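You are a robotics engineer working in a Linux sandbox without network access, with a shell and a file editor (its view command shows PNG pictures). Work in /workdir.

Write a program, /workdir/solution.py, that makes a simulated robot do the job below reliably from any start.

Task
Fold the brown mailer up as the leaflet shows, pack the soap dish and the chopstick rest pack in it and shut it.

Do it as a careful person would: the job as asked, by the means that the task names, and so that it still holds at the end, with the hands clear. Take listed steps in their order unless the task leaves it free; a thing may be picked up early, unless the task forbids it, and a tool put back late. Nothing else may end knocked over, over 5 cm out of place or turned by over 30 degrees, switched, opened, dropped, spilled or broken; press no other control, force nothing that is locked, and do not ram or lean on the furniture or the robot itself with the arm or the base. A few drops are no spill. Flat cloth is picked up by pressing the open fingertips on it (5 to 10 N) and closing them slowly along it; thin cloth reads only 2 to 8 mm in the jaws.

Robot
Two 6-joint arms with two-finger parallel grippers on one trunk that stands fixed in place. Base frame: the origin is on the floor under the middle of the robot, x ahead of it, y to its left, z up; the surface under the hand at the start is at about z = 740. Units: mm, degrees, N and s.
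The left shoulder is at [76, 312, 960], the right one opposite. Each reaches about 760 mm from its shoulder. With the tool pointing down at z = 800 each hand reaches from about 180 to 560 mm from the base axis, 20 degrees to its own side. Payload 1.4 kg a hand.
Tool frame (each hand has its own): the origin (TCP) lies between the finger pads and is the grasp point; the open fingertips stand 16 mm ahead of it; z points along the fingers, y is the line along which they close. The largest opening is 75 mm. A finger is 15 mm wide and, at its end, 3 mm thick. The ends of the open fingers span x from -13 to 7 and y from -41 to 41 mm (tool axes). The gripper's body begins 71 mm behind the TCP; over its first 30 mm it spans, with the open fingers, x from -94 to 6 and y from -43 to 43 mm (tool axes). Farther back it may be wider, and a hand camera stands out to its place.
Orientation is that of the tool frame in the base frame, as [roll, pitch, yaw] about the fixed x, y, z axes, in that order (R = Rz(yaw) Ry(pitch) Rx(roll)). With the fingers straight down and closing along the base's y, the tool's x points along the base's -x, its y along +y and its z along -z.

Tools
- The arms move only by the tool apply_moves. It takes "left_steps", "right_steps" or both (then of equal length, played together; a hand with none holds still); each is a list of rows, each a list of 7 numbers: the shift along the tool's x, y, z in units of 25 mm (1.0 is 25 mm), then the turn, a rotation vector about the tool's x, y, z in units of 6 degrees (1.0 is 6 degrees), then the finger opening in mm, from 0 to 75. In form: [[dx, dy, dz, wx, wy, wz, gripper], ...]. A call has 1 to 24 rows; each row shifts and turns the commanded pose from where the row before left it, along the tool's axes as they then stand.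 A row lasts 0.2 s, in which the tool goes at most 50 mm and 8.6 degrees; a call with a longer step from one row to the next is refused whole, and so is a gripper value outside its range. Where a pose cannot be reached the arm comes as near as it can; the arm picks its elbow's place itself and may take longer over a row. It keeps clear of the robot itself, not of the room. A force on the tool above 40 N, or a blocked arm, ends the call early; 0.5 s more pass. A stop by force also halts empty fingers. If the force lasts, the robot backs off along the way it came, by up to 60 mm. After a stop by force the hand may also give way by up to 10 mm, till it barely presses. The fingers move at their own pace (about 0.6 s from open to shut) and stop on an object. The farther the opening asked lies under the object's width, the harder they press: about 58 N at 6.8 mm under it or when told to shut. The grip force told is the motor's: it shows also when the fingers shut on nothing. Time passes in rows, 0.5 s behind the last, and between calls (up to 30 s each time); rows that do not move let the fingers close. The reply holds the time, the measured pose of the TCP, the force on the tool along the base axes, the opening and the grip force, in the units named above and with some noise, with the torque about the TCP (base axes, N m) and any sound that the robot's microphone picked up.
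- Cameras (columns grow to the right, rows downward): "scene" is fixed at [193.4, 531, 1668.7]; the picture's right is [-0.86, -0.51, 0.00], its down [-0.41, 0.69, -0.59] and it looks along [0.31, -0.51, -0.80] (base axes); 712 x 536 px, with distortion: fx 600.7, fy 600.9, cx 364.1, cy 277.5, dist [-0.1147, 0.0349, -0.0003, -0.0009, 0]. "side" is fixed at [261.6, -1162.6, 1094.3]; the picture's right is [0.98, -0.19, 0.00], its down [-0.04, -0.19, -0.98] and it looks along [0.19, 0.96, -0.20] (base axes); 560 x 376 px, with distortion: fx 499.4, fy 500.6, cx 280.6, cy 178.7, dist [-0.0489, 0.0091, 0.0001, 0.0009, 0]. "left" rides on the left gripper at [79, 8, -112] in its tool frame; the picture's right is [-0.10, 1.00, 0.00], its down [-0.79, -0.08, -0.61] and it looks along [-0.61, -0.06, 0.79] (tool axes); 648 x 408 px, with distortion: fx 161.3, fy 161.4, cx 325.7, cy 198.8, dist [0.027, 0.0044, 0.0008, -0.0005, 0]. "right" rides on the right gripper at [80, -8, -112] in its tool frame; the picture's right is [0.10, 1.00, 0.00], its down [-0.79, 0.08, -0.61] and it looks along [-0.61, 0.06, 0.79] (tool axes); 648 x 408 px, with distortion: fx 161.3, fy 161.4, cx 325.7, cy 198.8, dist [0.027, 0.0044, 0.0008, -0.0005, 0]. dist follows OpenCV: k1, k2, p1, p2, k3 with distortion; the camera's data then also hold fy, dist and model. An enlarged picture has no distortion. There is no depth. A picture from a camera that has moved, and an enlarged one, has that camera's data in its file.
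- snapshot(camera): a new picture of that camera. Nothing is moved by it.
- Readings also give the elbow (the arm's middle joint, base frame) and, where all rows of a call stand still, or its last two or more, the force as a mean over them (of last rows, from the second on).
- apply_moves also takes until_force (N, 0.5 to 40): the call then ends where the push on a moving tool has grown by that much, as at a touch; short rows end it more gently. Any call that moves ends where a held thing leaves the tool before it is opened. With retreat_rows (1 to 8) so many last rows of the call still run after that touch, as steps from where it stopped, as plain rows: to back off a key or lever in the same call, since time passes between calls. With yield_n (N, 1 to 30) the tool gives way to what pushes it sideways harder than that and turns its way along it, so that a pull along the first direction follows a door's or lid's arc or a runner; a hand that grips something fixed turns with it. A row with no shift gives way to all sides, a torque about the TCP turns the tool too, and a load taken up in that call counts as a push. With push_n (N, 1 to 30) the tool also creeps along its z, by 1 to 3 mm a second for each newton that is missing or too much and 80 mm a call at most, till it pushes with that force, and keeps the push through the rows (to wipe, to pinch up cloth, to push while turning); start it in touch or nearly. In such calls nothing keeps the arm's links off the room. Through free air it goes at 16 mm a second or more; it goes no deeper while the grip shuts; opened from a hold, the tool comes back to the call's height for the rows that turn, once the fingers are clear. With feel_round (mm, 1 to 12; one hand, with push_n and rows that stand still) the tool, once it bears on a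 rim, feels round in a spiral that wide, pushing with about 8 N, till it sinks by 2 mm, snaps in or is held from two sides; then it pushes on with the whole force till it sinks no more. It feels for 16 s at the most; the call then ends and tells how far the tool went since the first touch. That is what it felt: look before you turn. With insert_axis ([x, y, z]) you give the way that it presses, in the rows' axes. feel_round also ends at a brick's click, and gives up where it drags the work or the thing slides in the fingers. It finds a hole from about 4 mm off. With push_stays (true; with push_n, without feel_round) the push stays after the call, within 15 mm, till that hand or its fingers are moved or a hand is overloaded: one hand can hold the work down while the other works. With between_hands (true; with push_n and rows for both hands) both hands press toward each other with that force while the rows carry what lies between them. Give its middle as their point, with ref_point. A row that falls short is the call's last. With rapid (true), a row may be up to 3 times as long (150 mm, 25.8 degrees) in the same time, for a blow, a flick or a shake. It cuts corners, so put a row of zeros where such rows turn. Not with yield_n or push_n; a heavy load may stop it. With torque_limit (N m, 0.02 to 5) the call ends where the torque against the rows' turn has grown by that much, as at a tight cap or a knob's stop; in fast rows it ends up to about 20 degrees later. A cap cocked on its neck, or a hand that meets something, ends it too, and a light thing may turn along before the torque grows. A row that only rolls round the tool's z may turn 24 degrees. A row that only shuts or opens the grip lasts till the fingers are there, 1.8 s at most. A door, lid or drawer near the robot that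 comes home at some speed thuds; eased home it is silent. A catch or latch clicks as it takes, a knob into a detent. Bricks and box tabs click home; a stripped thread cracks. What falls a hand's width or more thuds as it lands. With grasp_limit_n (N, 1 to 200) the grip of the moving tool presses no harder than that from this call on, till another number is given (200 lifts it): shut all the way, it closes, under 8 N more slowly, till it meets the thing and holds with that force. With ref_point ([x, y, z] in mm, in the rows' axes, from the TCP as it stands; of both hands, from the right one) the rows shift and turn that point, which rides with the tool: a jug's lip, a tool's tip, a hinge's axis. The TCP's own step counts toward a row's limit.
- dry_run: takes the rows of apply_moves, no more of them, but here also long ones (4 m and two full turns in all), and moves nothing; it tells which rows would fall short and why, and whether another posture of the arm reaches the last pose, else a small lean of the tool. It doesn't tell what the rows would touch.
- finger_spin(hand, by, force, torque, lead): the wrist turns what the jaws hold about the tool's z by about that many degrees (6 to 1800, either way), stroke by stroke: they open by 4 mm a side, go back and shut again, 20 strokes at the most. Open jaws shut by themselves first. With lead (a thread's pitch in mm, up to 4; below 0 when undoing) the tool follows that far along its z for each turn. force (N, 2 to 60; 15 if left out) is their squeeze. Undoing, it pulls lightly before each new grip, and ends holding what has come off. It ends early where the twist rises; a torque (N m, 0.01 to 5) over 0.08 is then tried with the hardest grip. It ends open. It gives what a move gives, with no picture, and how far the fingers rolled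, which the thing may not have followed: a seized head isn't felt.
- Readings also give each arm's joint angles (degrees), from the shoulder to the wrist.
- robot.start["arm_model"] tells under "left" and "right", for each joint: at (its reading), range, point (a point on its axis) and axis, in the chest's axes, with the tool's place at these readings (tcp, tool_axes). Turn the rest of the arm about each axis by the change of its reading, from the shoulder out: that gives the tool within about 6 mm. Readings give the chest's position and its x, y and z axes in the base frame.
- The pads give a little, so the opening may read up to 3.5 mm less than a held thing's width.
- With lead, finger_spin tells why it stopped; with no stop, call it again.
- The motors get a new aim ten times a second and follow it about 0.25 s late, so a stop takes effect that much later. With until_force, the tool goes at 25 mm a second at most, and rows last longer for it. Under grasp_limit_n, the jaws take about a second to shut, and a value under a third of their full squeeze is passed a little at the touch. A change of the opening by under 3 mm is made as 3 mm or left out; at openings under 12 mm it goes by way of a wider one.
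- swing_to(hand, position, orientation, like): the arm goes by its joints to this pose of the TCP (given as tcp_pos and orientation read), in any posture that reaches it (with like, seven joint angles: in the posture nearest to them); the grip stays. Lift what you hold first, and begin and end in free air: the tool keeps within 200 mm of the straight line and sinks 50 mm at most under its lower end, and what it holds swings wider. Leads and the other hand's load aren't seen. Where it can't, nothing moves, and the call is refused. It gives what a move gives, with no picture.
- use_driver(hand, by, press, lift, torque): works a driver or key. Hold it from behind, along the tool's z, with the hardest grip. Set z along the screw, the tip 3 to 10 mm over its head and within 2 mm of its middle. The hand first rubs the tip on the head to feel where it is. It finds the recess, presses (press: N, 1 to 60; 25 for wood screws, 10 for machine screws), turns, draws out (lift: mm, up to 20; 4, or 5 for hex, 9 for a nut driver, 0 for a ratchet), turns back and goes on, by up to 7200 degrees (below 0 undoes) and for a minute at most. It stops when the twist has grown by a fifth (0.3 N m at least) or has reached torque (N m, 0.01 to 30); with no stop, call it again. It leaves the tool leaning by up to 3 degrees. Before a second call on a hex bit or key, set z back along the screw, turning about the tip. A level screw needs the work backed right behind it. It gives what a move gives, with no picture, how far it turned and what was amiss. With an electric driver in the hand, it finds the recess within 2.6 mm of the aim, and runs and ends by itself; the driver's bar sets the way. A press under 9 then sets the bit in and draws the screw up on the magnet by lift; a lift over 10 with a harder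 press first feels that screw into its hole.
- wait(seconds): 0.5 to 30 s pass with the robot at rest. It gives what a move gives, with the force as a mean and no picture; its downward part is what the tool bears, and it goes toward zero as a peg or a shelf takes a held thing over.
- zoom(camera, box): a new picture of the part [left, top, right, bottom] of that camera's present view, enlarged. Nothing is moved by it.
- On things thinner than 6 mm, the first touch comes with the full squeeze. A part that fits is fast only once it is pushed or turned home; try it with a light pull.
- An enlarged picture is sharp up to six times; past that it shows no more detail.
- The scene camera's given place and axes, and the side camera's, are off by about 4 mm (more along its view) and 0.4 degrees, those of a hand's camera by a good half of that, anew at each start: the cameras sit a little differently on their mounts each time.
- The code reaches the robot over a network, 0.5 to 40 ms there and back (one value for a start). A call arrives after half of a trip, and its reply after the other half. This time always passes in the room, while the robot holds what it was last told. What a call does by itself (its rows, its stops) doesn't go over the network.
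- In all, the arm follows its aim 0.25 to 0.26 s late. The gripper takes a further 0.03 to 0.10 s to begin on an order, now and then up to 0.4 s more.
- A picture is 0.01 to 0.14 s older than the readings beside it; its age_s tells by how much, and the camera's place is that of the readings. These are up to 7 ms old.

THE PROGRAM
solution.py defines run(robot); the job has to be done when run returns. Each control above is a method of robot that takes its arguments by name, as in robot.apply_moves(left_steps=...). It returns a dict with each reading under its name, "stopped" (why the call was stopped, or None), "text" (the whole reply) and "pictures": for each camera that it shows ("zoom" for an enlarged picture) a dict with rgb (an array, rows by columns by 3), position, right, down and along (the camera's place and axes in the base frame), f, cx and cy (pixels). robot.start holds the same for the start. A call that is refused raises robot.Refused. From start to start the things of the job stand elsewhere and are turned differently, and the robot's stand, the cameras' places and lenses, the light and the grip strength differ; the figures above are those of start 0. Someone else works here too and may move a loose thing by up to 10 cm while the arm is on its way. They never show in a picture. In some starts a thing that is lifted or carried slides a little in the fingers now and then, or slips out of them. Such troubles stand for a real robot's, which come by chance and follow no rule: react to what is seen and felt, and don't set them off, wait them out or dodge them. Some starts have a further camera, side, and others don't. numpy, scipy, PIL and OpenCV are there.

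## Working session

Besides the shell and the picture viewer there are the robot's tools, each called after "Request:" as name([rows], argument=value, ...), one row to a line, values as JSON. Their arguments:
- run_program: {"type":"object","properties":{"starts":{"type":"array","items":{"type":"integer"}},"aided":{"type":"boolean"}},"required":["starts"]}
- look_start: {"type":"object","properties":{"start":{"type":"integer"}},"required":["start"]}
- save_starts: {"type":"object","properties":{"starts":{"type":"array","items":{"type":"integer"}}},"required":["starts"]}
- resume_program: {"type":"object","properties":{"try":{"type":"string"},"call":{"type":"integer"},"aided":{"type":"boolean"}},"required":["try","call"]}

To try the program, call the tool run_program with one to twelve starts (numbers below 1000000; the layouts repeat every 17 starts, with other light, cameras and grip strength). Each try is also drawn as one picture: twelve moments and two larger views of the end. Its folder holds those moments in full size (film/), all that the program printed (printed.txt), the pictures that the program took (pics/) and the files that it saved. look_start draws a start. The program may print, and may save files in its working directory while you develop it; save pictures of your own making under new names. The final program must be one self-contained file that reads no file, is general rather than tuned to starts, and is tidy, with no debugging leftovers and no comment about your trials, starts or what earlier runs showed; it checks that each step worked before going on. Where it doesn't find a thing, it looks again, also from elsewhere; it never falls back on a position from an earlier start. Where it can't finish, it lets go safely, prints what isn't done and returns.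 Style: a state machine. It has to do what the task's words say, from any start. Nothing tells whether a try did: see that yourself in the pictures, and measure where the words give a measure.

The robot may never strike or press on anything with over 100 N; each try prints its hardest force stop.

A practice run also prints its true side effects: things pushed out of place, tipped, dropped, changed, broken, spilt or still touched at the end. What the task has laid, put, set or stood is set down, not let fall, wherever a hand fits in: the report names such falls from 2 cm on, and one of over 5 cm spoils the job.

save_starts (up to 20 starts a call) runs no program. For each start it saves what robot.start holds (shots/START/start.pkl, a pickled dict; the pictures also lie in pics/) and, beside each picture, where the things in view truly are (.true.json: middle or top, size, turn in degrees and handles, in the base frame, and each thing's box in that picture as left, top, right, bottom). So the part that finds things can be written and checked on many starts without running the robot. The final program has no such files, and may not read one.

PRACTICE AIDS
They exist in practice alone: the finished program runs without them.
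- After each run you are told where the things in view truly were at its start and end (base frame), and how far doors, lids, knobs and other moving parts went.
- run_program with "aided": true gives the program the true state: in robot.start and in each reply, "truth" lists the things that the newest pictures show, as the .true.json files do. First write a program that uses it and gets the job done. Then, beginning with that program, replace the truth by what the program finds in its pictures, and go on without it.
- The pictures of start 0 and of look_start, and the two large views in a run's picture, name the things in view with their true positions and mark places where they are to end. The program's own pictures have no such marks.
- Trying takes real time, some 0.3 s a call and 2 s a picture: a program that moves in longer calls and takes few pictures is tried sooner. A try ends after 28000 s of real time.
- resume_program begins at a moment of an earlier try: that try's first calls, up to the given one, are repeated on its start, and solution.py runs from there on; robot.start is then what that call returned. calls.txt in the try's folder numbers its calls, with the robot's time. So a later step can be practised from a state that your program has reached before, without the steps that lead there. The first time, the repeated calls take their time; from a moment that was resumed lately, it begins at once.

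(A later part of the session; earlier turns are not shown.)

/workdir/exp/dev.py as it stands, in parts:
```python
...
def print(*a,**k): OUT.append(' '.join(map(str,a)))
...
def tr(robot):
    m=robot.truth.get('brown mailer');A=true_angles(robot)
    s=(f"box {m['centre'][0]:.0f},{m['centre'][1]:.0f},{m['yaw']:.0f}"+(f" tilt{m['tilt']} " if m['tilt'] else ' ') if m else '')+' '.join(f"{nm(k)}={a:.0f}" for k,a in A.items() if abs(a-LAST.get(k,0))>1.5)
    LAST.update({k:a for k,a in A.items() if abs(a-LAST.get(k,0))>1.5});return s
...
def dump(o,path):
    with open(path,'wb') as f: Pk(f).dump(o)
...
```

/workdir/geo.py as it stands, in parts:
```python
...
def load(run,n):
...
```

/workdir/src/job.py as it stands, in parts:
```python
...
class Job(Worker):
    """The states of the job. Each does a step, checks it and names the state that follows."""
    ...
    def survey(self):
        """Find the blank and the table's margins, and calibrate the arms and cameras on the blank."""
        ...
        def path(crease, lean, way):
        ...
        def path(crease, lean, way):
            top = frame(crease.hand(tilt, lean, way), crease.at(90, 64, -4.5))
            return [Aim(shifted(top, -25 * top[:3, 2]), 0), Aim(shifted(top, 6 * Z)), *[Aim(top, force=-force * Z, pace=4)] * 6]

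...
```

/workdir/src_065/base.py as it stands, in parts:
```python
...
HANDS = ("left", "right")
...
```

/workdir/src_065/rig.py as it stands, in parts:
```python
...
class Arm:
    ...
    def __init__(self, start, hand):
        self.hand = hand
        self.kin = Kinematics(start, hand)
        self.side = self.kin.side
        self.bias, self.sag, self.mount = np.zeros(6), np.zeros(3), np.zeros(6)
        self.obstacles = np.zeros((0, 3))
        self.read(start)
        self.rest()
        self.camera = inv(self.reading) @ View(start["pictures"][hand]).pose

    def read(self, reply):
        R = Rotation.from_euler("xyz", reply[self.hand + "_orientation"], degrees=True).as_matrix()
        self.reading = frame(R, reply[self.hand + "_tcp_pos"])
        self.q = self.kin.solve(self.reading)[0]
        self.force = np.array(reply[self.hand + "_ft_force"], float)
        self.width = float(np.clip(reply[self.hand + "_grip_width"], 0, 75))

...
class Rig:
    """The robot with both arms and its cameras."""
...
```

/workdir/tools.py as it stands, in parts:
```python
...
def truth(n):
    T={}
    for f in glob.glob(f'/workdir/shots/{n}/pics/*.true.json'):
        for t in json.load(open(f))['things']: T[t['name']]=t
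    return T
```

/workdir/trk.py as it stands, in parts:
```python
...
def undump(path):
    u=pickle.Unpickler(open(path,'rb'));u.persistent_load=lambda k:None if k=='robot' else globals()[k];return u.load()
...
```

```bash
cd /workdir && cat src/fit.py
```

```text
NAMES = list(PANELS)
RASTER_ORIGIN = vec(-240, -130)
FLAT = [15, 15, 0.01, 0.01, 0.01, 5]    # how far the pose of a mailer that lies on the table may be off


def make_raster():
    """The flat blank at 2 px a millimetre; each pixel holds its panel's number plus one."""
    raster = np.zeros((860, 960), np.uint8)
    shapes = [(PANELS[name][3], i + 1) for i, name in enumerate(NAMES)] + [(slot, 0) for slot in SLOTS]
    for outline, value in shapes:
        cv2.fillPoly(raster, [np.round((np.array(outline) - RASTER_ORIGIN) * 2).astype(np.int32)], value)
    return raster


RASTER = make_raster()


def panel_at(uv):
    """Number of the panel at these places of the flat blank, or -1."""
    ij = np.round((np.nan_to_num(uv).clip(-999, 999) - RASTER_ORIGIN) * 2).astype(int)
    return RASTER[ij[..., 1].clip(0, RASTER.shape[0] - 1), ij[..., 0].clip(0, RASTER.shape[1] - 1)].astype(int) - 1


def make_rim():
    """Points along all outlines: panel, place, outward normal, and the panel beyond a crease (-1 at a cut)."""
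    rows = []
    for i, name in enumerate(NAMES):
        for outline in [PANELS[name][3]] + (SLOTS if name == "floor" else []):
            corners = np.array(outline, float)
            for a, b in zip(corners, np.roll(corners, -1, 0)):
                count = int(np.linalg.norm(b - a) / 4 + 0.3)
                for s in (np.arange(count) + 0.5) / max(count, 1):
                    p, n = a + s * (b - a), unit([b[1] - a[1], a[0] - b[0]])
                    if panel_at(p + 1.2 * n) == i:
                        n = -n
                    rows.append([i, *p, *n, panel_at(p + 1.2 * n)])
    rows = np.array(rows)
    return rows[:, 0].astype(int), rows[:, 1:3], rows[:, 3:5], rows[:, 5].astype(int)


RIM_PANEL, RIM_AT, RIM_OUT, RIM_BEYOND = make_rim()


def carried_by(crease):
    """Which panels move when this crease is folded."""
    def moves(name):
        return name is not None and (name == crease or moves(PANELS[name][0]))
    return np.array([moves(name) for name in NAMES])


CARRIED = {name: carried_by(name) for name in NAMES}


def hidden(points, own, frames, eye):
    """Which of the points lie behind another panel, seen from the eye."""
    out = np.zeros(len(points), bool)
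    for i, T in enumerate(frames):
        back = inv(T)
        p, e = apply(back, points) - Z * CARD / 2, apply(back, eye) - Z * CARD / 2
        across = (p[:, 2] * e[2] < 0) & (own != i) & (np.abs(p[:, 2]) > 0.5)
        s = p[across, 2:] / (p[across, 2:] - e[2])
        out[across] |= panel_at((p[across] + s * (e - p[across]))[:, :2]) == i
    return out


def hand_hulls(grip):
    """Convex parts of a gripper in its tool frame."""
    def slab(x0, x1, y0, y1, z):
        return [(x, y, z) for x in (x0, x1) for y in (y0, y1)]

    parts = []
    for s in (1, -1):
        y = s * grip / 2
        levels = [slab(-6, 5, y, y + 3 * s, 16), slab(-13, 7, y, y + 7 * s, 0),
                  slab(-46, 7, y, y + 21 * s, -42), slab(-94, 7, y, y + 27 * s, -62), slab(-94, 7, y, y + 27 * s, -72)]
        parts += [a + b for a, b in zip(levels, levels[1:])]
    parts.append(slab(-94, 7, -45, 45, -70) + slab(-94, 7, -45, 45, -96))
    ring = [(-44 + 33 * math.cos(a), 33 * math.sin(a)) for a in np.radians(np.arange(0, 360, 45))]
    parts.append([(x, y, z) for x, y in ring for z in (-96, -215)])
    return [np.array(part, float) for part in parts]


def sample(image, px):
    px = np.asarray(px, np.float32)
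    return cv2.remap(image, px[..., 0], px[..., 1], cv2.INTER_LINEAR, borderMode=cv2.BORDER_REPLICATE)


def silhouette(view, hulls, margin):
    """The pixels that these convex bodies take up in the view."""
    mask = np.zeros(view.rgb.shape[:2], np.uint8)
    for hull in hulls:
        local = apply(inv(view.pose), hull)
        near, far = local[local[:, 2] < 12], local[local[:, 2] >= 12]
        cuts = [a + (b - a) * (12 - a[2]) / (b[2] - a[2]) for a in near for b in far]
        if len(far):
            local = np.vstack([far] + cuts)
            n = local[:, :2] / local[:, 2:]
            scale = np.maximum(1, np.linalg.norm(n, axis=1, keepdims=True) / np.linalg.norm(view.c / view.f))
            px = view.distort(n / scale) * scale * view.f + view.c
            cv2.fillConvexPoly(mask, cv2.convexHull(np.round(px).astype(np.int32)), 1)
    return cv2.dilate(mask, np.ones((2 * margin + 1,) * 2, np.uint8)) > 0


def cover(view, hulls, margin):
    view.covered |= silhouette(view, hulls, margin)


def in_sight(view, points, border=4):
    """Pixels of the points, and which of them lie in the picture and clear of the robot."""
    local = apply(inv(view.pose), points)
    px = view.pixels(local)
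    ok = (local[:, 2] > 15) & np.all((px > border) & (px < view.size - 1 - border), 1)
    ok &= np.all(np.abs(local[:, :2] * view.f / np.maximum(local[:, 2:], 1) + view.c - px) < 200, 1)
    ij = px[ok].round().astype(int)
    ok[ok] = ~view.covered[ij[:, 1], ij[:, 0]]
    return px, ok


class Mailer:
    """Where the mailer lies and how far each crease is folded."""

    def __init__(self, pose, angles=None):
        self.pose = pose.copy()
        self.angles = {name: 0.0 for name in CREASES}
        self.angles.update(angles or {})

    def copy(self, **angles):
        """The mailer with other angles; a wall's top strip bends along with its inner wall."""
        tops = {"top" + name[-1]: angle for name, angle in angles.items() if name.startswith("inner")}
        return Mailer(self.pose, {**self.angles, **tops, **angles})

    def frames(self):
        frames = panel_frames(self.angles)
        return np.array([self.pose @ frames[name] for name in NAMES])

    def point(self, name, u, v):
        """Where a point of a panel's outer face now lies."""
        return apply(self.frames()[NAMES.index(name)], (u, v, 0))

    def hulls(self):
        return [apply(T, [(u, v, z) for u, v in PANELS[name][3] for z in (0, CARD)])
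                for name, T in zip(NAMES, self.frames())]

    def knee(self, tag):
        """How far a side's inner wall is folded from its outer wall."""
        return self.angles["top" + tag] + self.angles["inner" + tag]

    @property
    def yaw(self):
        return yaw_of(self.pose)


def facing_points(frames, panels, uv, eye):
    """Points on the faces that the panels turn to the eye, and how squarely the eye sees them."""
    T = frames[panels]
    side = np.einsum("ni,ni->n", T[:, :3, 2], eye - T[:, :3, 3]) - CARD / 2
    local = np.column_stack([uv, np.where(side > 0, CARD, 0.0)])
    points = np.einsum("nij,nj->ni", T[:, :3, :3], local) + T[:, :3, 3]
    return points, np.abs(side) / np.linalg.norm(points - eye, axis=1)


GRID = np.stack(np.meshgrid(np.arange(-222.0, 225, 6), np.arange(-114.0, 283, 6)), -1).reshape(-1, 2)
GRID = GRID[np.all([panel_at(GRID + d) >= 0 for d in ((0, 0), (3, 0), (-3, 0), (0, 3), (0, -3))], 0)]
GRID_PANEL = panel_at(GRID)


def learn_card(view, mailer):
    """Take the card's colour from where the mailer should be, and rate each pixel by it."""
    smooth = cv2.GaussianBlur(view.rgb.astype(np.float32), (0, 0), 0.7)
    tint, light = chroma(smooth), smooth.mean(2)
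    px, ok = in_sight(view, facing_points(mailer.frames(), GRID_PANEL, GRID, view.pose[:3, 3])[0])
    ij = px[ok].round().astype(int)
    tints, lights = tint[ij[:, 1], ij[:, 0]], light[ij[:, 1], ij[:, 0]]
    brown = (tints[:, 0] > 0.04) & (tints[:, 1] > 0.17) & (lights > 35)
    centre, level = vec(0.19, 0.3), 135.0
    if brown.sum() > 20:
        centre, level = np.median(tints[brown], 0), np.percentile(lights[brown], 75)
    d = tint - centre
    d = np.where(d > 0, d / 2, d)
    view.card = (np.exp(-(np.sum(d * d, -1) / 0.13 ** 2) ** 2) * np.clip(light / level * 8 - 1.2, 0, 1)).astype(np.float32)
    view.tone = (np.sqrt(smooth / level)).astype(np.float32)


def rim_in_view(view, frames, panels):
    """The panels' outline points that the view should show: numbers, places, pixels, normals and weights."""
    eye = view.pose[:3, 3]
    points, square = facing_points(frames, RIM_PANEL, RIM_AT, eye)
    px, ok = in_sight(view, points)
    folded = np.einsum("ni,ni->n", frames[RIM_PANEL, :3, 2], frames[RIM_BEYOND, :3, 2]) < 0.7
    outside = np.einsum("ni,ni->n", frames[RIM_PANEL, :3, 2], eye - points) < 0
    ok &= panels[RIM_PANEL] & (square > 0.06) & ((RIM_BEYOND < 0) | (folded & outside))
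    ok[ok] = ~hidden(points[ok], RIM_PANEL[ok], frames, eye)
    index = np.flatnonzero(ok)
    points, px, R, out = points[ok], px[ok], frames[RIM_PANEL[ok], :3, :2], RIM_OUT[ok]
    along = view.project(points + np.einsum("nij,nj->ni", R, out[:, ::-1] * (1, -1))) - px
    outward = view.project(points + np.einsum("nij,nj->ni", R, out)) - px
    length = np.linalg.norm(along, axis=1) + 1e-9
    normal = along[:, ::-1] * (1, -1) / length[:, None]
    normal *= np.sign(np.sum(normal * outward, 1))[:, None]
    return index, points, px, normal, np.minimum(1.0, length)


def edge_strength(view, px, normal, reach):
    """How much each place along the normals looks like the end of a card face."""
    steps = np.arange(-reach - 3, reach + 3.01, 0.5)
    line = px[:, None] + steps[None, :, None] * normal[:, None]
    along = normal[:, None, ::-1] * (1, -1)
    tone = sum(sample(view.tone, line + s * along) for s in (-1.2, 0, 1.2)) / 3
    card = sample(view.card, line)
    free = sample((~view.covered).astype(np.float32), line)
    jump = np.linalg.norm(tone[:, 8:-4] - tone[:, 4:-8], axis=2)
    return steps[6:-6], jump, np.maximum(card[:, :-12], card[:, 2:-10]) * free[:, 12:] * free[:, :-12]


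def match_edges(view, px, normal, reach):
    """Distance along each normal to the likeliest edge, and the trust in it."""
    steps, jump, inside = edge_strength(view, px, normal, reach)
    peak = (jump >= np.roll(jump, 1, 1)) & (jump > np.roll(jump, -1, 1))
    peak[:, [0, -1]] = False
    score = peak * inside * np.clip((jump - 0.025) / 0.08, 0, 1)
    best = np.argmax(score * np.exp(-0.5 * (steps / (0.7 * reach)) ** 2), 1).clip(1, len(steps) - 2)
    rows = np.arange(len(px))
    a, b, c = jump[rows, best - 1], jump[rows, best], jump[rows, best + 1]
    shift = np.clip(0.5 * (a - c) / np.minimum(a - 2 * b + c, -1e-6), -1, 1)
    return steps[best] + 0.5 * shift, score[rows, best]


def twist(centre, x):
    """A small motion: a shift, and a turn in degrees about the centre."""
    R = from_rotvec(x[3:])
    return frame(R, centre - R @ centre + x[:3])


def fit_mailer(views, guess, slack, loose, reaches=(14, 14, 10, 10, 7, 5, 4, 3, 3), panels=CARRIED["floor"]):
    """Fit the mailer's pose, its loose creases and the cameras' poses to the edges in the views.

    slack holds how far the pose may be off (mm and degrees), loose the same for each crease, and
    view.doubt the covariance of each camera's pose. Returns the mailer; the views are corrected in place.
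    """
    creases = list(loose)
    first = 6 + len(creases)
    n = first + 6 * len(views)
    prior = np.zeros((n, n))
    prior[:first, :first] = np.diag(1 / np.r_[slack, [loose[c] for c in creases]] ** 2)
    for k, view in enumerate(views):
        prior[first + 6 * k:first + 6 * k + 6, first + 6 * k:first + 6 * k + 6] = np.linalg.inv(view.doubt)
    x = np.zeros(n)
    for k, view in enumerate(views):
        x[first + 6 * k:first + 6 * k + 6] = view.offset
    mailer = guess.copy()
    for reach in reaches:
        frames = mailer.frames()
        H, g = prior.copy(), -prior @ x
        found, sought = np.zeros(len(NAMES)), np.zeros(len(NAMES))
        for k, view in enumerate(views):
            index, points, px, normal, share = rim_in_view(view, frames, panels)
            if len(index) == 0:
                continue
            gap, trust = match_edges(view, px, normal, reach)
            slope = np.stack([np.sum((view.project(points + 0.1 * d) - px) * normal, 1) * 10 for d in (X, Y, Z)], 1)
            J = np.zeros((len(index), n))
            J[:, :3], J[:, 3:6] = slope, np.radians(np.cross(points - mailer.pose[:3, 3], slope))
            for j, name in enumerate(creases):
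                T = frames[NAMES.index(name)]
                arm = points - apply(T, vec(*PANELS[name][1], CARD / 2))
                swing = np.radians(np.cross(T[:3, :3] @ PANELS[name][2], arm))
                J[:, 6 + j] = np.sum(swing * slope, 1) * CARRIED[name][RIM_PANEL[index]]
            c = first + 6 * k
            J[:, c:c + 3], J[:, c + 3:c + 6] = -slope, -np.radians(np.cross(points - view.pivot, slope))
            noise = 0.7 + 0.3 * reach
            weight = share * trust / (1 + (gap / (0.25 * reach)) ** 2) / noise ** 2
            weight *= np.where(RIM_BEYOND[index] < 0, 1.0, 0.3)
            H += J.T @ (J * weight[:, None])
            g += J.T @ (weight * gap)
            good = share * (trust > 0.3) * (np.abs(gap) < 1.5)
            found += np.bincount(RIM_PANEL[index], good, len(NAMES))
            sought += np.bincount(RIM_PANEL[index], share, len(NAMES))
        x += np.linalg.solve(H, g)
        mailer = Mailer(twist(guess.pose[:3, 3], x[:6]) @ guess.pose, guess.angles)
        for j, name in enumerate(creases):
            mailer.angles[name] += x[6 + j]
        for k, view in enumerate(views):
            view.offset = x[first + 6 * k:first + 6 * k + 6].copy()
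            view.pose = twist(view.pivot, view.offset) @ view.given
    mailer.spread = dict(zip(creases, np.sqrt(np.diag(np.linalg.inv(H)))[6:first]))
    mailer.found, mailer.sought = dict(zip(NAMES, found)), dict(zip(NAMES, sought))
    mailer.quality, mailer.support = found.sum() / max(sought.sum(), 1.0), found.sum() - 0.5 * sought.sum()
    return mailer


def edge_support(view, mailer, panels):
    """How well the edges in the view bear out the outlines of these panels."""
    index, _, px, normal, share = rim_in_view(view, mailer.frames(), panels)
    if len(index) == 0:
        return 0.0
    gap, trust = match_edges(view, px, normal, 5)
    return float(np.sum(share * (trust * np.exp(-0.5 * (gap / 2.5) ** 2) - 0.3)))


def filling(view, mailer):
    """By how many square centimetres card outweighs table within the mailer's silhouette."""
    inside = silhouette(view, mailer.hulls(), 0) & ~view.covered
    scale = np.linalg.norm((mailer.pose - view.pose)[:3, 3]) / view.f[0] / 10
    return np.sum(view.card[inside] - is_table(view.rgb[inside])) * scale ** 2


def track(views, guess, unsure, fast):
    """Fit the mailer near a guess; unsure tells for some creases by how many degrees the guess may be off."""
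    def known(pending):
        return ~np.any([CARRIED[name] for name in pending] + [~CARRIED["floor"]], 0)

    pending = [name for name in CREASES if name in unsure and name not in fast]
    for view in views:
        learn_card(view, guess)
    mailer = fit_mailer(views, guess, FLAT, {}, (24, 18, 14, 10, 7, 5, 3), known(pending))
    while pending:
        name = pending.pop(0)
        panels = CARRIED[name] & known(pending)
        changes = np.arange(-2.5 * unsure[name], 2.51 * unsure[name], 1.5 if name.startswith(("inner", "back")) else 2.5)
        options = [mailer.copy(**{name: guess.angles[name] + change}) for change in changes]
        scores = [sum(edge_support(view, option, panels) for view in views) for option in options]
        mailer = options[int(np.argmax(scores - (changes / unsure[name]) ** 2))]
    loose = {name: 4.0 if name in unsure else 1.5 for name in FOLDS if name not in fast}
    mailer = fit_mailer(views, mailer, [5, 5, 0.3, 0.2, 0.2, 2], loose, (7, 5, 4, 3, 3))
    mailer.support += sum(filling(view, mailer) for view in views if view.name not in HANDS)
    return mailer


def mend(views, mailer, fast):
    """Seek widely for the panels whose outlines the views do not bear out, and keep what fits clearly better."""
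    for doubt in (8, 40):
        lost = [name for name in FOLDS if name not in fast and mailer.found[name] < 0.45 * mailer.sought[name] - 3]
        if lost:
            other = track(views, mailer, dict.fromkeys(lost, doubt), fast)
            if other.support > mailer.support + 12 and sum(other.found.values()) > sum(mailer.found.values()) + 12:
                mailer = other
    return mailer
```

```bash
cd /workdir && cat runs/067_start2/out.txt | cut -c1-150; echo; cat runs/067_start3/out.txt | cut -c1-170
```

```text
==survey 0
==clear_table 25
==place_blank 60
TROUBLE 79 the right hand cannot reach [ 477. -176.  814.] place_blank:1403 slide:1227
==recover 79
[88] q.86.86.86 box 362,93,123  
==clear_table 88
==place_blank 94
TROUBLE 99 the right hand cannot reach [ 477. -176.  814.] place_blank:1403 slide:1227
==recover 99
[108] q.85.85.85 box 362,93,123  
==clear_table 108
==place_blank 114
TROUBLE 119 the right hand cannot reach [ 477. -176.  814.] place_blank:1403 slide:1227
==recover 119
[128] q.85.85.85 box 362,93,123  
==clear_table 128
==place_blank 134
TROUBLE 139 the right hand cannot reach [ 477. -176.  814.] place_blank:1403 slide:1227
==recover 139
[146] q.84.84.84 box 362,93,123  
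==clear_table 146
==place_blank 152
TROUBLE 157 the right hand cannot reach [ 477. -176.  813.] place_blank:1403 slide:1227
==recover 157

==survey 0
==clear_table 25
[40] q.94 box 331,100,-117  BAD pose[322.2 105.5]-116
[58] soap [-22.  10.   2.] .75/.91 .21/.00
==place_blank 61
==lift_edges 117
[130] q.90 box 390,31,-178 tuck=7 BAD pose[382.3  38.4]-176
[145] q.89 box 390,32,-178 tuck=12 BAD pose[382.3  38.6]-177
[160] q.88 box 390,35,-178 tuck=18 BAD pose[381.9  42.2]-177
[172] q.88 box 389,40,-178 tuck=33 BAD pose[381.2  46.6]-177
[188] q.93 box 389,40,-178  BAD pose[380.9  46. ]-177
[203] q.93 box 389,41,-178 front=4 BAD pose[380.8  46.9]-177
[218] q.92 box 389,42,-178 front=7 BAD pose[380.8  47.3]-177
[233] q.88 box 390,39,-178 front=14 BAD pose[381.8  44.6]-177
==raise_walls 233
TROUBLE 272 the mailer is not to be seen as expected raise_walls:1463 look:1859
==recover 272
[363] q.13.12.19.25.31.52 box 364,2,-174 front=80 BAD back:-7/-0 front:72/80 feL:-3/1 outerL:-23/1 outerR:-5/0 kneeR:-182/-2 pose[357.6  -4.6]-173
==clear_table 363
==place_blank 369
[374] q.62.73.79 box 364,2,-174  BAD pose[356.3   6.9]-173
==lift_edges 416
==raise_walls 416
   ! 438 the left forearm leant on something, up to 4 N
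   ! 439 the left forearm leant on something, up to 4 N
[445] q.81.81.85 box 375,-5,-175 back=93 front=85 beL=-37 lid=-18 beR=-38 tuck=26 BAD beL:-31/-37 feL:-18/-1 pose[367.2   2.3]-174
==turn_box 445
[451] q.80.87 box 375,-5,-175  BAD pose[367.3   0.6]-174
[457] q.91 box 401,-1,-119 back=90 BAD pose[393.7   6.1]-118
[468] q.89 box 422,-8,-93 back=87 BAD pose[413.8  -1.7]-92
==lift_side 468
[482] q.89 box 422,-6,-94 innerR=8 BAD pose[415.1   1.6]-93
[497] q.89 box 423,-6,-94 innerR=12 BAD pose[415.9   2. ]-93
==fold_ears 497
[514] q.90 box 423,-6,-94 back=81 beR=97 BAD pose[416.5   0.9]-93
[530] q.88 box 424,-7,-94 front=76 feR=99 BAD pose[417.4  -0.1]-93
==square_walls 530
[545] q.87 box 431,-8,-90 front=85 BAD pose[424.   -0.6]-89
[560] q.88 box 437,-7,-87  BAD pose[430.4  -0. ]-86
[575] q.90 box 443,-8,-84  BAD pose[436.3  -0.6]-83
[590] q.92 box 448,-8,-82  BAD pose[441.3  -0.1]-81
[602] q.92 box 452,-8,-80  BAD pose[445.3   0.1]-79
[617] q.91 box 458,-8,-77  BAD pose[451.1  -0.6]-76
[629] q.89 box 462,-8,-76  BAD pose[455.4  -0.9]-75
[641] q.88 box 466,-9,-74  BAD pose[459.1  -0.8]-73
TROUBLE 641 the right hand cannot reach [ 581. -118.  785.] square_walls:1527 hold_and_push:1302
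==recover 641
[650] q.79 box 466,-9,-74  BAD front:107/85 feL:-9/-1 pose[456.2   1.6]-74
==turn_box 650
[660] q.77 box 422,-11,-91  BAD front:93/85 feL:-6/-1 pose[416.5  -3.6]-89
==lift_side 660
==fold_ears 660
==square_walls 660
[666] q.82 box 422,-11,-91  BAD pose[417.1  -4.5]-89
[673] q.85 box 420,-14,-93 back=92 BAD pose[415.   -6.5]-91
==raise_side 673
[690] q.79.74 box 420,-14,-93 innerR=14 BAD kneeR:9/16 pose[413.5  -7.2]-92
[695] q.86 box 420,-14,-93 outerR=40 BAD kneeR:8/16 pose[413.5  -6.9]-92
[706] q.81.80 box 421,-15,-93 innerR=19 outerR=50 topR=32 BAD feR:104/99 pose[414.   -7.5]-92
==roll_side 706
   ! 727 heard: click, click
==seat_side 730
[736] q.83 box 422,-17,-93 back=90 front=88 beR=90 feR=90 innerR=99 outerR=90 topR=80 BAD pose[416.9  -8.8]-91
[746] q.84 box 422,-17,-93 innerR=90 topR=90 BAD pose[416.7  -8.3]-91
==lift_side 746
[762] q.87 box 422,-19,-93 innerL=14 BAD pose[415.6 -10.4]-92
==fold_ears 762
[779] q.80 box 424,-19,-94 beL=96 BAD pose[418.7  -8.9]-92
[795] q.72.74.76 box 423,-18,-93 feL=99 BAD pose[418.4  -9.5]-91
==square_walls 795
==raise_side 795
[811] q.73.54 box 424,-18,-93 innerL=16 BAD wingR:16/-0 pose[418.9  -9. ]-92
[816] q.74 box 424,-18,-93 outerL=40 BAD pose[417.6 -10.1]-92
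[828] q.69.68.71.71 box 424,-18,-93 beL=94 feL=93 outerL=49 topL=42 BAD feL:100/93 pose[419.1  -9.5]-91
==roll_side 828
   ! 841 heard: click, click
==seat_side 844
[850] q.82.85 box 425,-17,-94 beL=90 feL=90 innerL=98 outerL=90 topL=81 BAD pose[418.2  -9. ]-93
[860] q.87 box 425,-17,-94 innerL=89 topL=90 BAD pose[418.2  -9.4]-93
==pack 860
[896] q.81 box 425,-17,-94 lid=-22 BAD pose[418.1  -6.6]-93
[899] soap [-21.  11.   2.] .75/.90 .23/.00
[902] chop None .40/.47 .39/.00 .28/.53
[906] chop None .58/.62 .43/.45 .26/.26
[910] chop None .39/.40 .33/.00 .28/.53
[915] chop None .60/.00 .39/.46 .29/.37
[920] chop None .39/.47 .26/.49 .26/.35
[925] chop None .42/.00 .34/.46 .29/.45
[930] chop None .49/.65 .32/.51 .30/.50
[935] chop None .33/.62 .25/.00 .22/.47
TROUBLE 935 the chopstick rest pack is not to be seen pack:1637 locate:1146
==recover 935
[944] q.75.75.75 box 425,-17,-94  BAD wingL:-39/-0 wingR:-28/-0 pose[417.3  -7.6]-93
==turn_box 944
==pack 944
[947] soap [-22.  10.   2.] .76/.91 .22/.00 .21/.00
[950] chop None .58/.65 .44/.44 .27/.26
[953] chop None .58/.62 .44/.44 .26/.26
[957] chop None .39/.47 .34/.00 .30/.52
TROUBLE 957 the right hand cannot reach [ 300. -400.  930.] pack:1637 locate:1142
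==recover 957
[966] q.74.74.74 box 425,-17,-94  BAD wingL:-49/-0 wingR:-28/-0 pose[417.6  -8.1]-93
==turn_box 966
==pack 966
[969] soap [-22.   9.   2.] .76/.91 .22/.00 .21/.00
[972] chop None .54/.63 .43/.47 .26/.26
[975] chop None .54/.64 .44/.47 .27/.26
[979] chop None .41/.35 .35/.00 .34/.55
TROUBLE 979 the right hand cannot reach [ 300. -400.  930.] pack:1637 locate:1142
==recover 979
```

```bash
cd /workdir && cat trk.py | head -40; cat > t12.py <<'E'
import sys,glob
from trk import *
for d in sorted(glob.glob('runs/06[1-7]*')):
    cps=sorted(glob.glob(d+'/cp*.pkl'),key=lambda f:int(f.split('cp')[-1][:-4]))
    if len(cps)<2 or not cps[0].endswith('cp0.pkl'): continue
    job,st,_=undump(open(cps[1],'rb').read())
    print(d[5:],job.mailer.pose[:2,3].round(1),round(job.mailer.yaw,1),*[f'{k}{v.offset.round(1)}' for k,v in job.rig.fixed.items()])
    for a in job.arms: print('    ',a.bias.round(1),a.sag.round(1),a.mount.round(1))
E
python3 t12.py; grep -h -i "mailer" runs/067_start3/*.txt | head -3 | cut -c1-300; ls runs/067_start3 | head -40
```

```text
"""offline access to recorded tracks"""
from tools import *
import io,os
exec(open('src/work.py').read());exec(open('src/job.py').read())
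def undump(path):
    u=pickle.Unpickler(open(path,'rb'));u.persistent_load=lambda k:None if k=='robot' else globals()[k];return u.load()
def tracks(run,what='tracks'):
    d=glob.glob(f'runs/{run}*')[0];T=undump(d+f'/{what}.pkl');log=pickle.load(open(d+'/log.pkl','rb'))
    calls=[n for n,name,*_ in log if name in('zoom','snapshot')]
    fs=sorted(glob.glob(d+'/pics/*.png'),key=lambda f:int(f.split('/')[-1].split('_')[0]))[-len(calls):];F=dict(zip(calls,fs))
    for n,pre,guess,unsure,f,A,box in T:
        def views(n=n,pre=pre):
            out=[]
            for k,p in enumerate(pre):
                v=object.__new__(View);v.__dict__.update(copy.deepcopy(p));v.file=F[n-len(pre)+1+k];v.rgb=balanced(np.ascontiguousarray(cv2.imread(v.file)[...,::-1]))
                v.covered=np.unpackbits(v.mask)[:v.rgb[...,0].size].reshape(v.rgb.shape[:2])>0;out.append(v)
            return out
        yield n,views,guess,unsure,f,A,box
TROUBLE 272 the mailer is not to be seen as expected raise_walls:1463 look:1859
calls.txt
cp0.pkl
cp117.pkl
cp233.pkl
cp25.pkl
cp272.pkl
cp363.pkl
cp369.pkl
cp416.pkl
cp445.pkl
cp468.pkl
cp497.pkl
cp530.pkl
cp61.pkl
cp641.pkl
cp650.pkl
cp660.pkl
cp673.pkl
cp706.pkl
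cp730.pkl
cp746.pkl
cp762.pkl
cp795.pkl
cp828.pkl
cp844.pkl
cp860.pkl
cp935.pkl
cp944.pkl
cp957.pkl
cp966.pkl
cp979.pkl
film
film.png
finds.pkl
log.pkl
out.txt
pics
printed.txt
solution.py
tracks.pklTraceback (most recent call last):
  File "/workdir/t12.py", line 6, in <module>
    job,st,_=undump(open(cps[1],'rb').read())
             ~~~~~~^^^^^^^^^^^^^^^^^^^^^^^^^^
  File "/workdir/trk.py", line 6, in undump
    u=pickle.Unpickler(open(path,'rb'));u.persistent_load=lambda k:None if k=='robot' else globals()[k];return u.load()
                       ~~~~^^^^^^^^^^^
ValueError: embedded null byte
```

```bash
cd /workdir && sed -i "s/undump(open(cps\[1\],'rb').read())/undump(cps[1])/" t12.py && python3 t12.py; head -c 900 runs/067_start3/printed.txt; cat src/base.py | sed -n 60,137p
```

```text
061_start0 [444.1  60.4] -71.1 scene[-3.   1.   1.   0.   0.2  0.4] side[ 4.6  3.2 -0.9  0.1 -0.  -0.1]
     [-0.3 -0.4  0.5  0.3  1.1 -0.6] [-0.   0.1  0.9] [ 1.1 -0.9  0.4 -0.1 -0.   0. ]
     [-0.1 -1.   1.1 -1.8 -1.4 -0.7] [0.7 0.1 0.7] [ 0.7  1.1  1.8  0.2  0.1 -0. ]
061_start15 [307.4  -8.8] -81.9 scene[-4.2  5.1  1.3  0.3  0.3  0.5] side[ 3.8  3.3 -0.9  0.  -0.   0.6]
     [-1.4  0.6  0.6  0.7 -0.9 -3.9] [-2.3 -0.1  1.7] [-1.9 -2.8  5.1  0.  -0.2  0.1]
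     [ 1.  -1.3  1.8 -3.1 -0.4  0.7] [ 0.5 -0.3 -0.1] [ 1.   2.2 -1.6  0.1 -0.1 -0.1]
061_start3 [321.8 104.6] -115.4 scene[-15.3   2.9   4.    0.1   0.8   0.7] side[-14.2   3.3   1.6  -0.1   0.3   0.3]
     [-2.1  1.2  0.2  4.7  0.  -0.7] [-2.3 -1.   2.4] [-1.7  2.1  2.2  0.1 -0.1 -0.1]
     [ 1.5 -2.   2.7 -3.3 -0.2 -0.1] [ 1.  -0.9 -0.9] [ 0.   1.3 -0.6  0.1 -0.2 -0. ]
067_start14 [365.1  -3.2] -117.0 scene[-8.6  0.6  5.9 -0.5  0.4 -0.8] side[-4.3 -1.4 -0.9  0.   0.3 -0.8]
     [ 0.8 -0.1  1.8  1.3 -0.4  1.1] [-1.  -0.6  2.1] [-0.6 -1.1  1.1 -0.  -0.1  0. ]
     [-1.3 -0.1  1.9  4.3  0.7  2.3] [-1.  -0.9  0.7] [ 2.8  0.3 -0.7  0.1 -0.2  0. ]
067_start15 [307.6  -8.6] -81.9 scene[-4.   5.2  1.4  0.4  0.3  0.5] side[ 3.7  3.5 -1.   0.  -0.   0.6]
     [-1.4  0.3  0.7  0.8 -0.8 -3.8] [-1.9 -0.2  1.4] [-2.6 -2.5  5.6  0.  -0.2  0.1]
     [ 1.  -1.5  1.9 -3.2 -0.4  0.7] [ 0.7 -0.3 -0.3] [ 0.8  2.3 -1.5  0.   0.  -0.1]
067_start2 [383.8 152.3] 112.3 scene[ 5.   2.  -2.2 -0.2 -0.3  0.3] side[ 4.6 -0.  -0.9 -0.1 -0.2  0.1]
     [ 0.2 -0.3  0.2 -1.   1.8 -0.3] [-0.1  0.1  0.5] [-3.5  0.4 -1.3  0.2 -0.2 -0. ]
     [ 0.7 -0.7  1.  -3.6  0.4  1.1] [-0.1  0.3  0.3] [-1.1  1.6 -2.9 -0.1  0.  -0. ]
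067_start3 [322.1 105.2] -115.3 scene[-15.2   3.2   4.    0.1   0.8   0.7] side[-14.2   3.7   1.7  -0.1   0.3   0.3]
     [-2.2  1.2  0.1  4.8 -0.1 -0.8] [-2.1 -0.7  2.3] [-1.8  2.6  2.2  0.1 -0.1 -0.1]
     [ 1.5 -1.5  2.3 -3.3 -0.2 -0.1] [ 0.4 -0.7 -0.7] [ 0.6  1.6 -0.9  0.1 -0.2 -0.1]
067_start9 [452.1  40. ] 39.1 scene[ 0.5  2.  -4.6 -0.2  0.3  0.4] side[-3.7 -0.2  0.5 -0.   0.2  0.1]
     [-1.   0.1  0.4  1.3 -1.   2.4] [-1.   0.1  0.5] [-2.3 -1.9  2.8 -0.3 -0.2  0. ]
     [ 1.3 -1.8  2.3 -2.5  2.4 -0.5] [ 0.9  0.4 -0.3] [ 2.9  1.9 -2.4 -0.3 -0.2 -0.1]
real 1693 ==recover 979

def blend(A, B, s):
    R = A[:3, :3] @ from_rotvec(s * rotvec(A[:3, :3].T @ B[:3, :3]))
    return frame(R, A[:3, 3] + s * (B[:3, 3] - A[:3, 3]))


def wrap(deg):
    return (deg + 180) % 360 - 180


def sin(deg):
    return np.sin(np.radians(deg))


def cos(deg):
    return np.cos(np.radians(deg))


def atan2(y, x):
    return np.degrees(np.arctan2(y, x))


def yaw_of(T):
    return atan2(T[1, 0], T[0, 0])


def shifted(T, d):
    return frame(T[:3, :3], T[:3, 3] + d)


class Kinematics:
    """Forward and inverse kinematics of one arm, from the model that the robot gives."""

    USED = [0, 1, 3, 4, 5, 6]

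    def __init__(self, start, hand):
        model = start["arm_model"][hand]
        self.side = 1 if hand == "right" else -1
        self.chest = frame(Rotation.from_matrix(np.array(start["chest axes"]).T).as_matrix(), start["chest position"])
        self.at, self.range, self.points, self.axes = (np.array(model[key], float)[self.USED]
                                                       for key in ("at", "range", "point", "axis"))
        self.tool = frame(Rotation.from_matrix(np.array(model["tool_axes"]).T).as_matrix(), model["tcp"])
        tool, points, _ = self.chain(vec(0, 0, 90, 90, 90, 0))
        tool, (self.base, self.shoulder, elbow, knuckle, roll, _) = inv(self.chest) @ tool, apply(inv(self.chest), points)
        self.upper, self.fore = np.linalg.norm(elbow - self.shoulder), np.linalg.norm(knuckle - elbow)
        self.crook = atan2(knuckle[2] - elbow[2], knuckle[0] - elbow[0])
        self.link = knuckle[2] - roll[2]
        self.wrist = apply(inv(tool), knuckle - self.link * Z)

    def chain(self, q):
        """The tool's pose, and a point on each joint's axis with that axis."""
        T, points, axes = self.chest, [], []
        for p, a, d in zip(self.points, self.axes, q - self.at):
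            points.append(apply(T, p))
            axes.append(T[:3, :3] @ unit(a))
            T = T @ about(p, a, d)
        return T @ self.tool, np.array(points), np.array(axes)

    def solve(self, T):
        """Joint angles for tool poses, and the degrees left to the nearest limit (below 0: out of reach)."""
        T = inv(self.chest) @ T
        x, z, wrist = T[..., :3, 0], T[..., :3, 2], T[..., :3, :3] @ self.wrist + T[..., :3, 3]
        out = (wrist - self.base) * (1, 1, 0)
        radius = np.linalg.norm(out, axis=-1)
        out = out / radius[..., None]
        pitch = atan2(np.sum(z * out, -1), z[..., 2]) % 360
        swing = -np.degrees(np.arcsin(np.sum(z * np.cross(Z, out), -1).clip(-1, 1)))
        axis = cos(pitch)[..., None] * out - sin(pitch)[..., None] * Z
        roll = atan2(np.sum(np.cross(axis, x) * z, -1), np.sum(axis * x, -1))
        ahead = radius - (self.shoulder - self.base)[0] - self.link * sin(pitch)
        up = wrist[..., 2] - self.shoulder[2] - self.link * cos(pitch)
        stretch = (ahead ** 2 + up ** 2 - self.upper ** 2 - self.fore ** 2) / (2 * self.upper * self.fore)
        bend = np.degrees(np.arccos(stretch.clip(-1, 1)))
        lift = atan2(ahead, up) - atan2(self.fore * sin(bend), self.upper + self.fore * cos(bend))
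        q = np.stack([self.side * atan2(out[..., 1], out[..., 0]), lift, bend + self.crook,
                      pitch - lift - bend - self.crook, 90 + self.side * swing, self.side * roll], -1)
        room = np.minimum(q - self.range[:, 0], self.range[:, 1] - q).min(-1)
        return q, np.minimum(room, (bend - 15) / 2)
```

```bash
cd /workdir && cat tools.py | head -50; sed -n 60,117p src/model.py; ls runs/067_start3/pics | head -8; ls shots
```

```text
import time,sys,pickle,json,glob
exec(open('/workdir/src/base.py').read()); exec(open('/workdir/src/model.py').read())
exec(open('/workdir/src/fit.py').read())
exec(open('/workdir/src/rig.py').read());exec(open('/workdir/src/find.py').read())
np.set_printoptions(suppress=True,precision=1,linewidth=200)
def draw(view,B,angles,s=1,col=(255,0,255)):
    im=cv2.resize(view.rgb,None,fx=s,fy=s,interpolation=cv2.INTER_CUBIC)
    F=panel_frames(angles)
    for n,(par,pt,ax,ol) in PANELS.items():
      for o in [ol]+(SLOTS if n=='floor' else []):
        o=np.array([(u,v,CARD) for u,v in o]);o=np.vstack([np.linspace(a,b,12) for a,b in zip(o,np.roll(o,-1,0))])
        L=apply(inv(view.pose)@B@F[n],o);px=(view.pixels(L)+.5)*s-.5
        for a,b,za,zb in zip(px[:-1],px[1:],L[:-1,2],L[1:,2]):
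            if min(za,zb)>5 and np.abs([a,b]).max()<4000: cv2.line(im,tuple((a*16).astype(int)),tuple((b*16).astype(int)),col,1,cv2.LINE_AA,4)
    return im
def sheet(ims,cols,path='/workdir/pics/m.png',scale=1,labels=None):
    ims=[cv2.resize(i,None,fx=scale,fy=scale,interpolation=cv2.INTER_AREA) if scale!=1 else i.copy() for i in ims]
    h=max(i.shape[0] for i in ims);w=max(i.shape[1] for i in ims);rows=-(-len(ims)//cols)
    W=np.zeros((h*rows,w*cols,3),np.uint8)
    for k,i in enumerate(ims):
        if labels:
            cv2.putText(i,str(labels[k]),(3,14),0,.5,(0,0,0),3);cv2.putText(i,str(labels[k]),(3,14),0,.5,(255,255,0),1)
        W[k//cols*h:k//cols*h+i.shape[0],k%cols*w:k%cols*w+i.shape[1]]=i
    cv2.imwrite(path,W[...,::-1])
def read_pose(r,h):
    return frame(Rotation.from_euler('xyz',r[h+'_orientation'],degrees=True).as_matrix(),r[h+'_tcp_pos'])
class FakeRobot:
    def __init__(s,n): s.start=pickle.load(open(f'/workdir/shots/{n}/start.pkl','rb'))
    def snapshot(s,camera): return s.start
def truth(n):
    T={}
    for f in glob.glob(f'/workdir/shots/{n}/pics/*.true.json'):
        for t in json.load(open(f))['things']: T[t['name']]=t
    return T


GREEN = vec(103, 121, 101)    # the table's colour


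def chroma(rgb):
    log = np.log(rgb.astype(np.float32) + 6)
    return np.stack([log[..., 0] - log[..., 1], log[..., 1] - log[..., 2]], -1)


def balanced(rgb):
    """The picture without its colour cast and at the usual brightness, as judged by the table."""
    coarse = cv2.blur(rgb, (4, 4))[::4, ::4]
    tint = chroma(coarse)
    table = coarse[(tint[..., 0] < -0.04) & (tint[..., 1] > 0.04) & (coarse.mean(-1) > 30)]
    return np.clip(rgb * GREEN / np.median(table, 0), 0, 255).astype(np.uint8) if len(table) > 200 else rgb


class View:
    """A picture with its camera."""

    def __init__(self, picture):
        self.rgb = balanced(np.ascontiguousarray(picture["rgb"], np.uint8))
        axes = np.array([picture["right"], picture["down"], picture["along"]], float).T
        self.pose = frame(Rotation.from_matrix(axes).as_matrix(), picture["position"])
        self.f = vec(picture["f"], picture.get("fy", picture["f"]))
        self.c = vec(picture["cx"], picture["cy"])
        self.dist = np.array(picture.get("dist", np.zeros(5)), float)
        self.size = vec(self.rgb.shape[1], self.rgb.shape[0])
        self.covered = np.zeros(self.rgb.shape[:2], bool)
        self.given, self.pivot, self.offset = self.pose.copy(), self.pose[:3, 3].copy(), np.zeros(6)
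        self.doubt = np.diag(vec(4, 4, 4, 0.4, 0.4, 0.4) ** 2)

    def distort(self, n):
        k1, k2, p1, p2, k3 = self.dist
        x, y = n[..., 0], n[..., 1]
        r = x * x + y * y
        g = 1 + r * (k1 + r * (k2 + r * k3))
        return np.stack([x * g + 2 * p1 * x * y + p2 * (r + 2 * x * x),
                         y * g + p1 * (r + 2 * y * y) + 2 * p2 * x * y], -1)

    def pixels(self, local):
        """Pixels of points given in the camera's own frame."""
        return self.distort(local[..., :2] / np.maximum(local[..., 2:], 1.0)) * self.f + self.c

    def project(self, points):
        return self.pixels(apply(inv(self.pose), points))

    def rays(self, px):
        d = (np.asarray(px, float) - self.c) / self.f
        n = d.copy()
        for _ in range(25):
            n = n + 0.6 * (d - self.distort(n))
        return np.concatenate([n, np.ones_like(n[..., :1])], -1) @ self.pose[:3, :3].T

    def on_plane(self, px, z):
        r = self.rays(px)
        return self.pose[:3, 3] + r * ((z - self.pose[2, 3]) / r[..., 2:])
000_left.json
000_left.png
000_right.json
000_right.png
000_scene.json
000_scene.png
000_side.json
000_side.png
0
1
10
11
12
13
14
15
16
2
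3
4
5
6
7
8
9
```

```bash
cd /workdir && cat > replay.py <<'E'
from trk import *
import re
class Replay:
    Refused=type('R',(Exception,),{})
    def __init__(s,d):
        s.start=pickle.load(open(f"shots/{int(d.split('start')[1])%17}/start.pkl",'rb')) if not os.path.exists(d+'/start.pkl') else pickle.load(open(d+'/start.pkl','rb'))
        s.log=pickle.load(open(d+'/log.pkl','rb'));s.i=0;s.truth={}
        calls=[n for n,name,*_ in s.log if name in('zoom','snapshot')]
        fs=sorted(glob.glob(d+'/pics/*.png'),key=lambda f:int(f.split('/')[-1].split('_')[0]))[-len(calls):];s.F=dict(zip(calls,fs))
    def __getattr__(s,name):
        def call(**kw):
            n,nm,k,r=s.log[s.i];s.i+=1;assert nm==name,(n,nm,name);r=dict(r)
            for t in r.get('truth') or []: s.truth[t['name']]=t
            if n in s.F:
                p=json.load(open(s.F[n][:-3]+'json'));p['rgb']=cv2.imread(s.F[n])[...,::-1];r['pictures']={'zoom' if name=='zoom' else kw['camera']:p}
            return r
        return call
E
cat > t13.py <<'E'
from replay import *
out={}
for d in sorted(glob.glob('runs/0[3-9]*')):
    if not os.path.exists(d+'/log.pkl'): continue
    r=Replay(d)
    if r.log[0][0]!=1 or d.split('start')[1] in [k.split('start')[1] for k in out if k>'runs/061']: continue
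    job=Job(r);S=[];c=Rig.calibrate
    job.rig.calibrate=lambda s,p:(S.extend([s,p]),c(job.rig,s,p))[1]
    try: job.survey()
    except Exception as e: print(d,repr(e)[:60]);continue
    t=r.truth.get('brown mailer')
    if not t: continue
    print(d,len(S[0]),t['centre'],t['yaw'],job.mailer.pose[:3,3],round(job.mailer.yaw,1))
    for v,q in S[0]: v.rgb=v.covered=v.card=v.tone=None
    out[d]=(S[0],S[1],t,{k:v for k,v in r.start.items() if k!='pictures'},{h:job.rig.arms[h].camera for h in HANDS})
pickle.dump(out,open('cal.pkl','wb'))
E
time python3 t13.py
```

```text
runs/030_start12 14 [384.0, -7.0, 741.0] -128.0 [382.7  -3.1 739.6] -127.6
runs/037_start0 14 [444.0, 57.0, 741.0] -72.0 [444.8  59.6 740.1] -71.1
runs/037_start15 14 [308.0, -14.0, 741.0] -83.0 [308.1  -9.3 740.1] -82.0
runs/037_start3 13 [331.0, 100.0, 741.0] -117.0 [323.  104.7 739.6] -115.5
runs/037_start7 14 [425.0, 58.0, 741.0] -51.0 [423.1  59.6 740.4] -50.8
runs/061_start0 14 [444.0, 57.0, 741.0] -72.0 [444.1  60.4 740.1] -71.1
runs/061_start15 14 [308.0, -14.0, 741.0] -83.0 [307.4  -8.8 740. ] -81.9
runs/061_start3 13 [331.0, 100.0, 741.0] -117.0 [321.7 104.6 739.5] -115.4
runs/067_start14 13 [383.0, 3.0, 741.0] -116.0 [365.1  -3.2 739.5] -117.0
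runs/067_start2 14 [379.0, 149.0, 741.0] 112.0 [383.8 152.3 739.4] 112.3
runs/067_start9 14 [455.0, 39.0, 741.0] 38.0 [452.1  40.  740.3] 39.1
real	0m26.143s
user	0m28.435s
sys	0m0.360s
```

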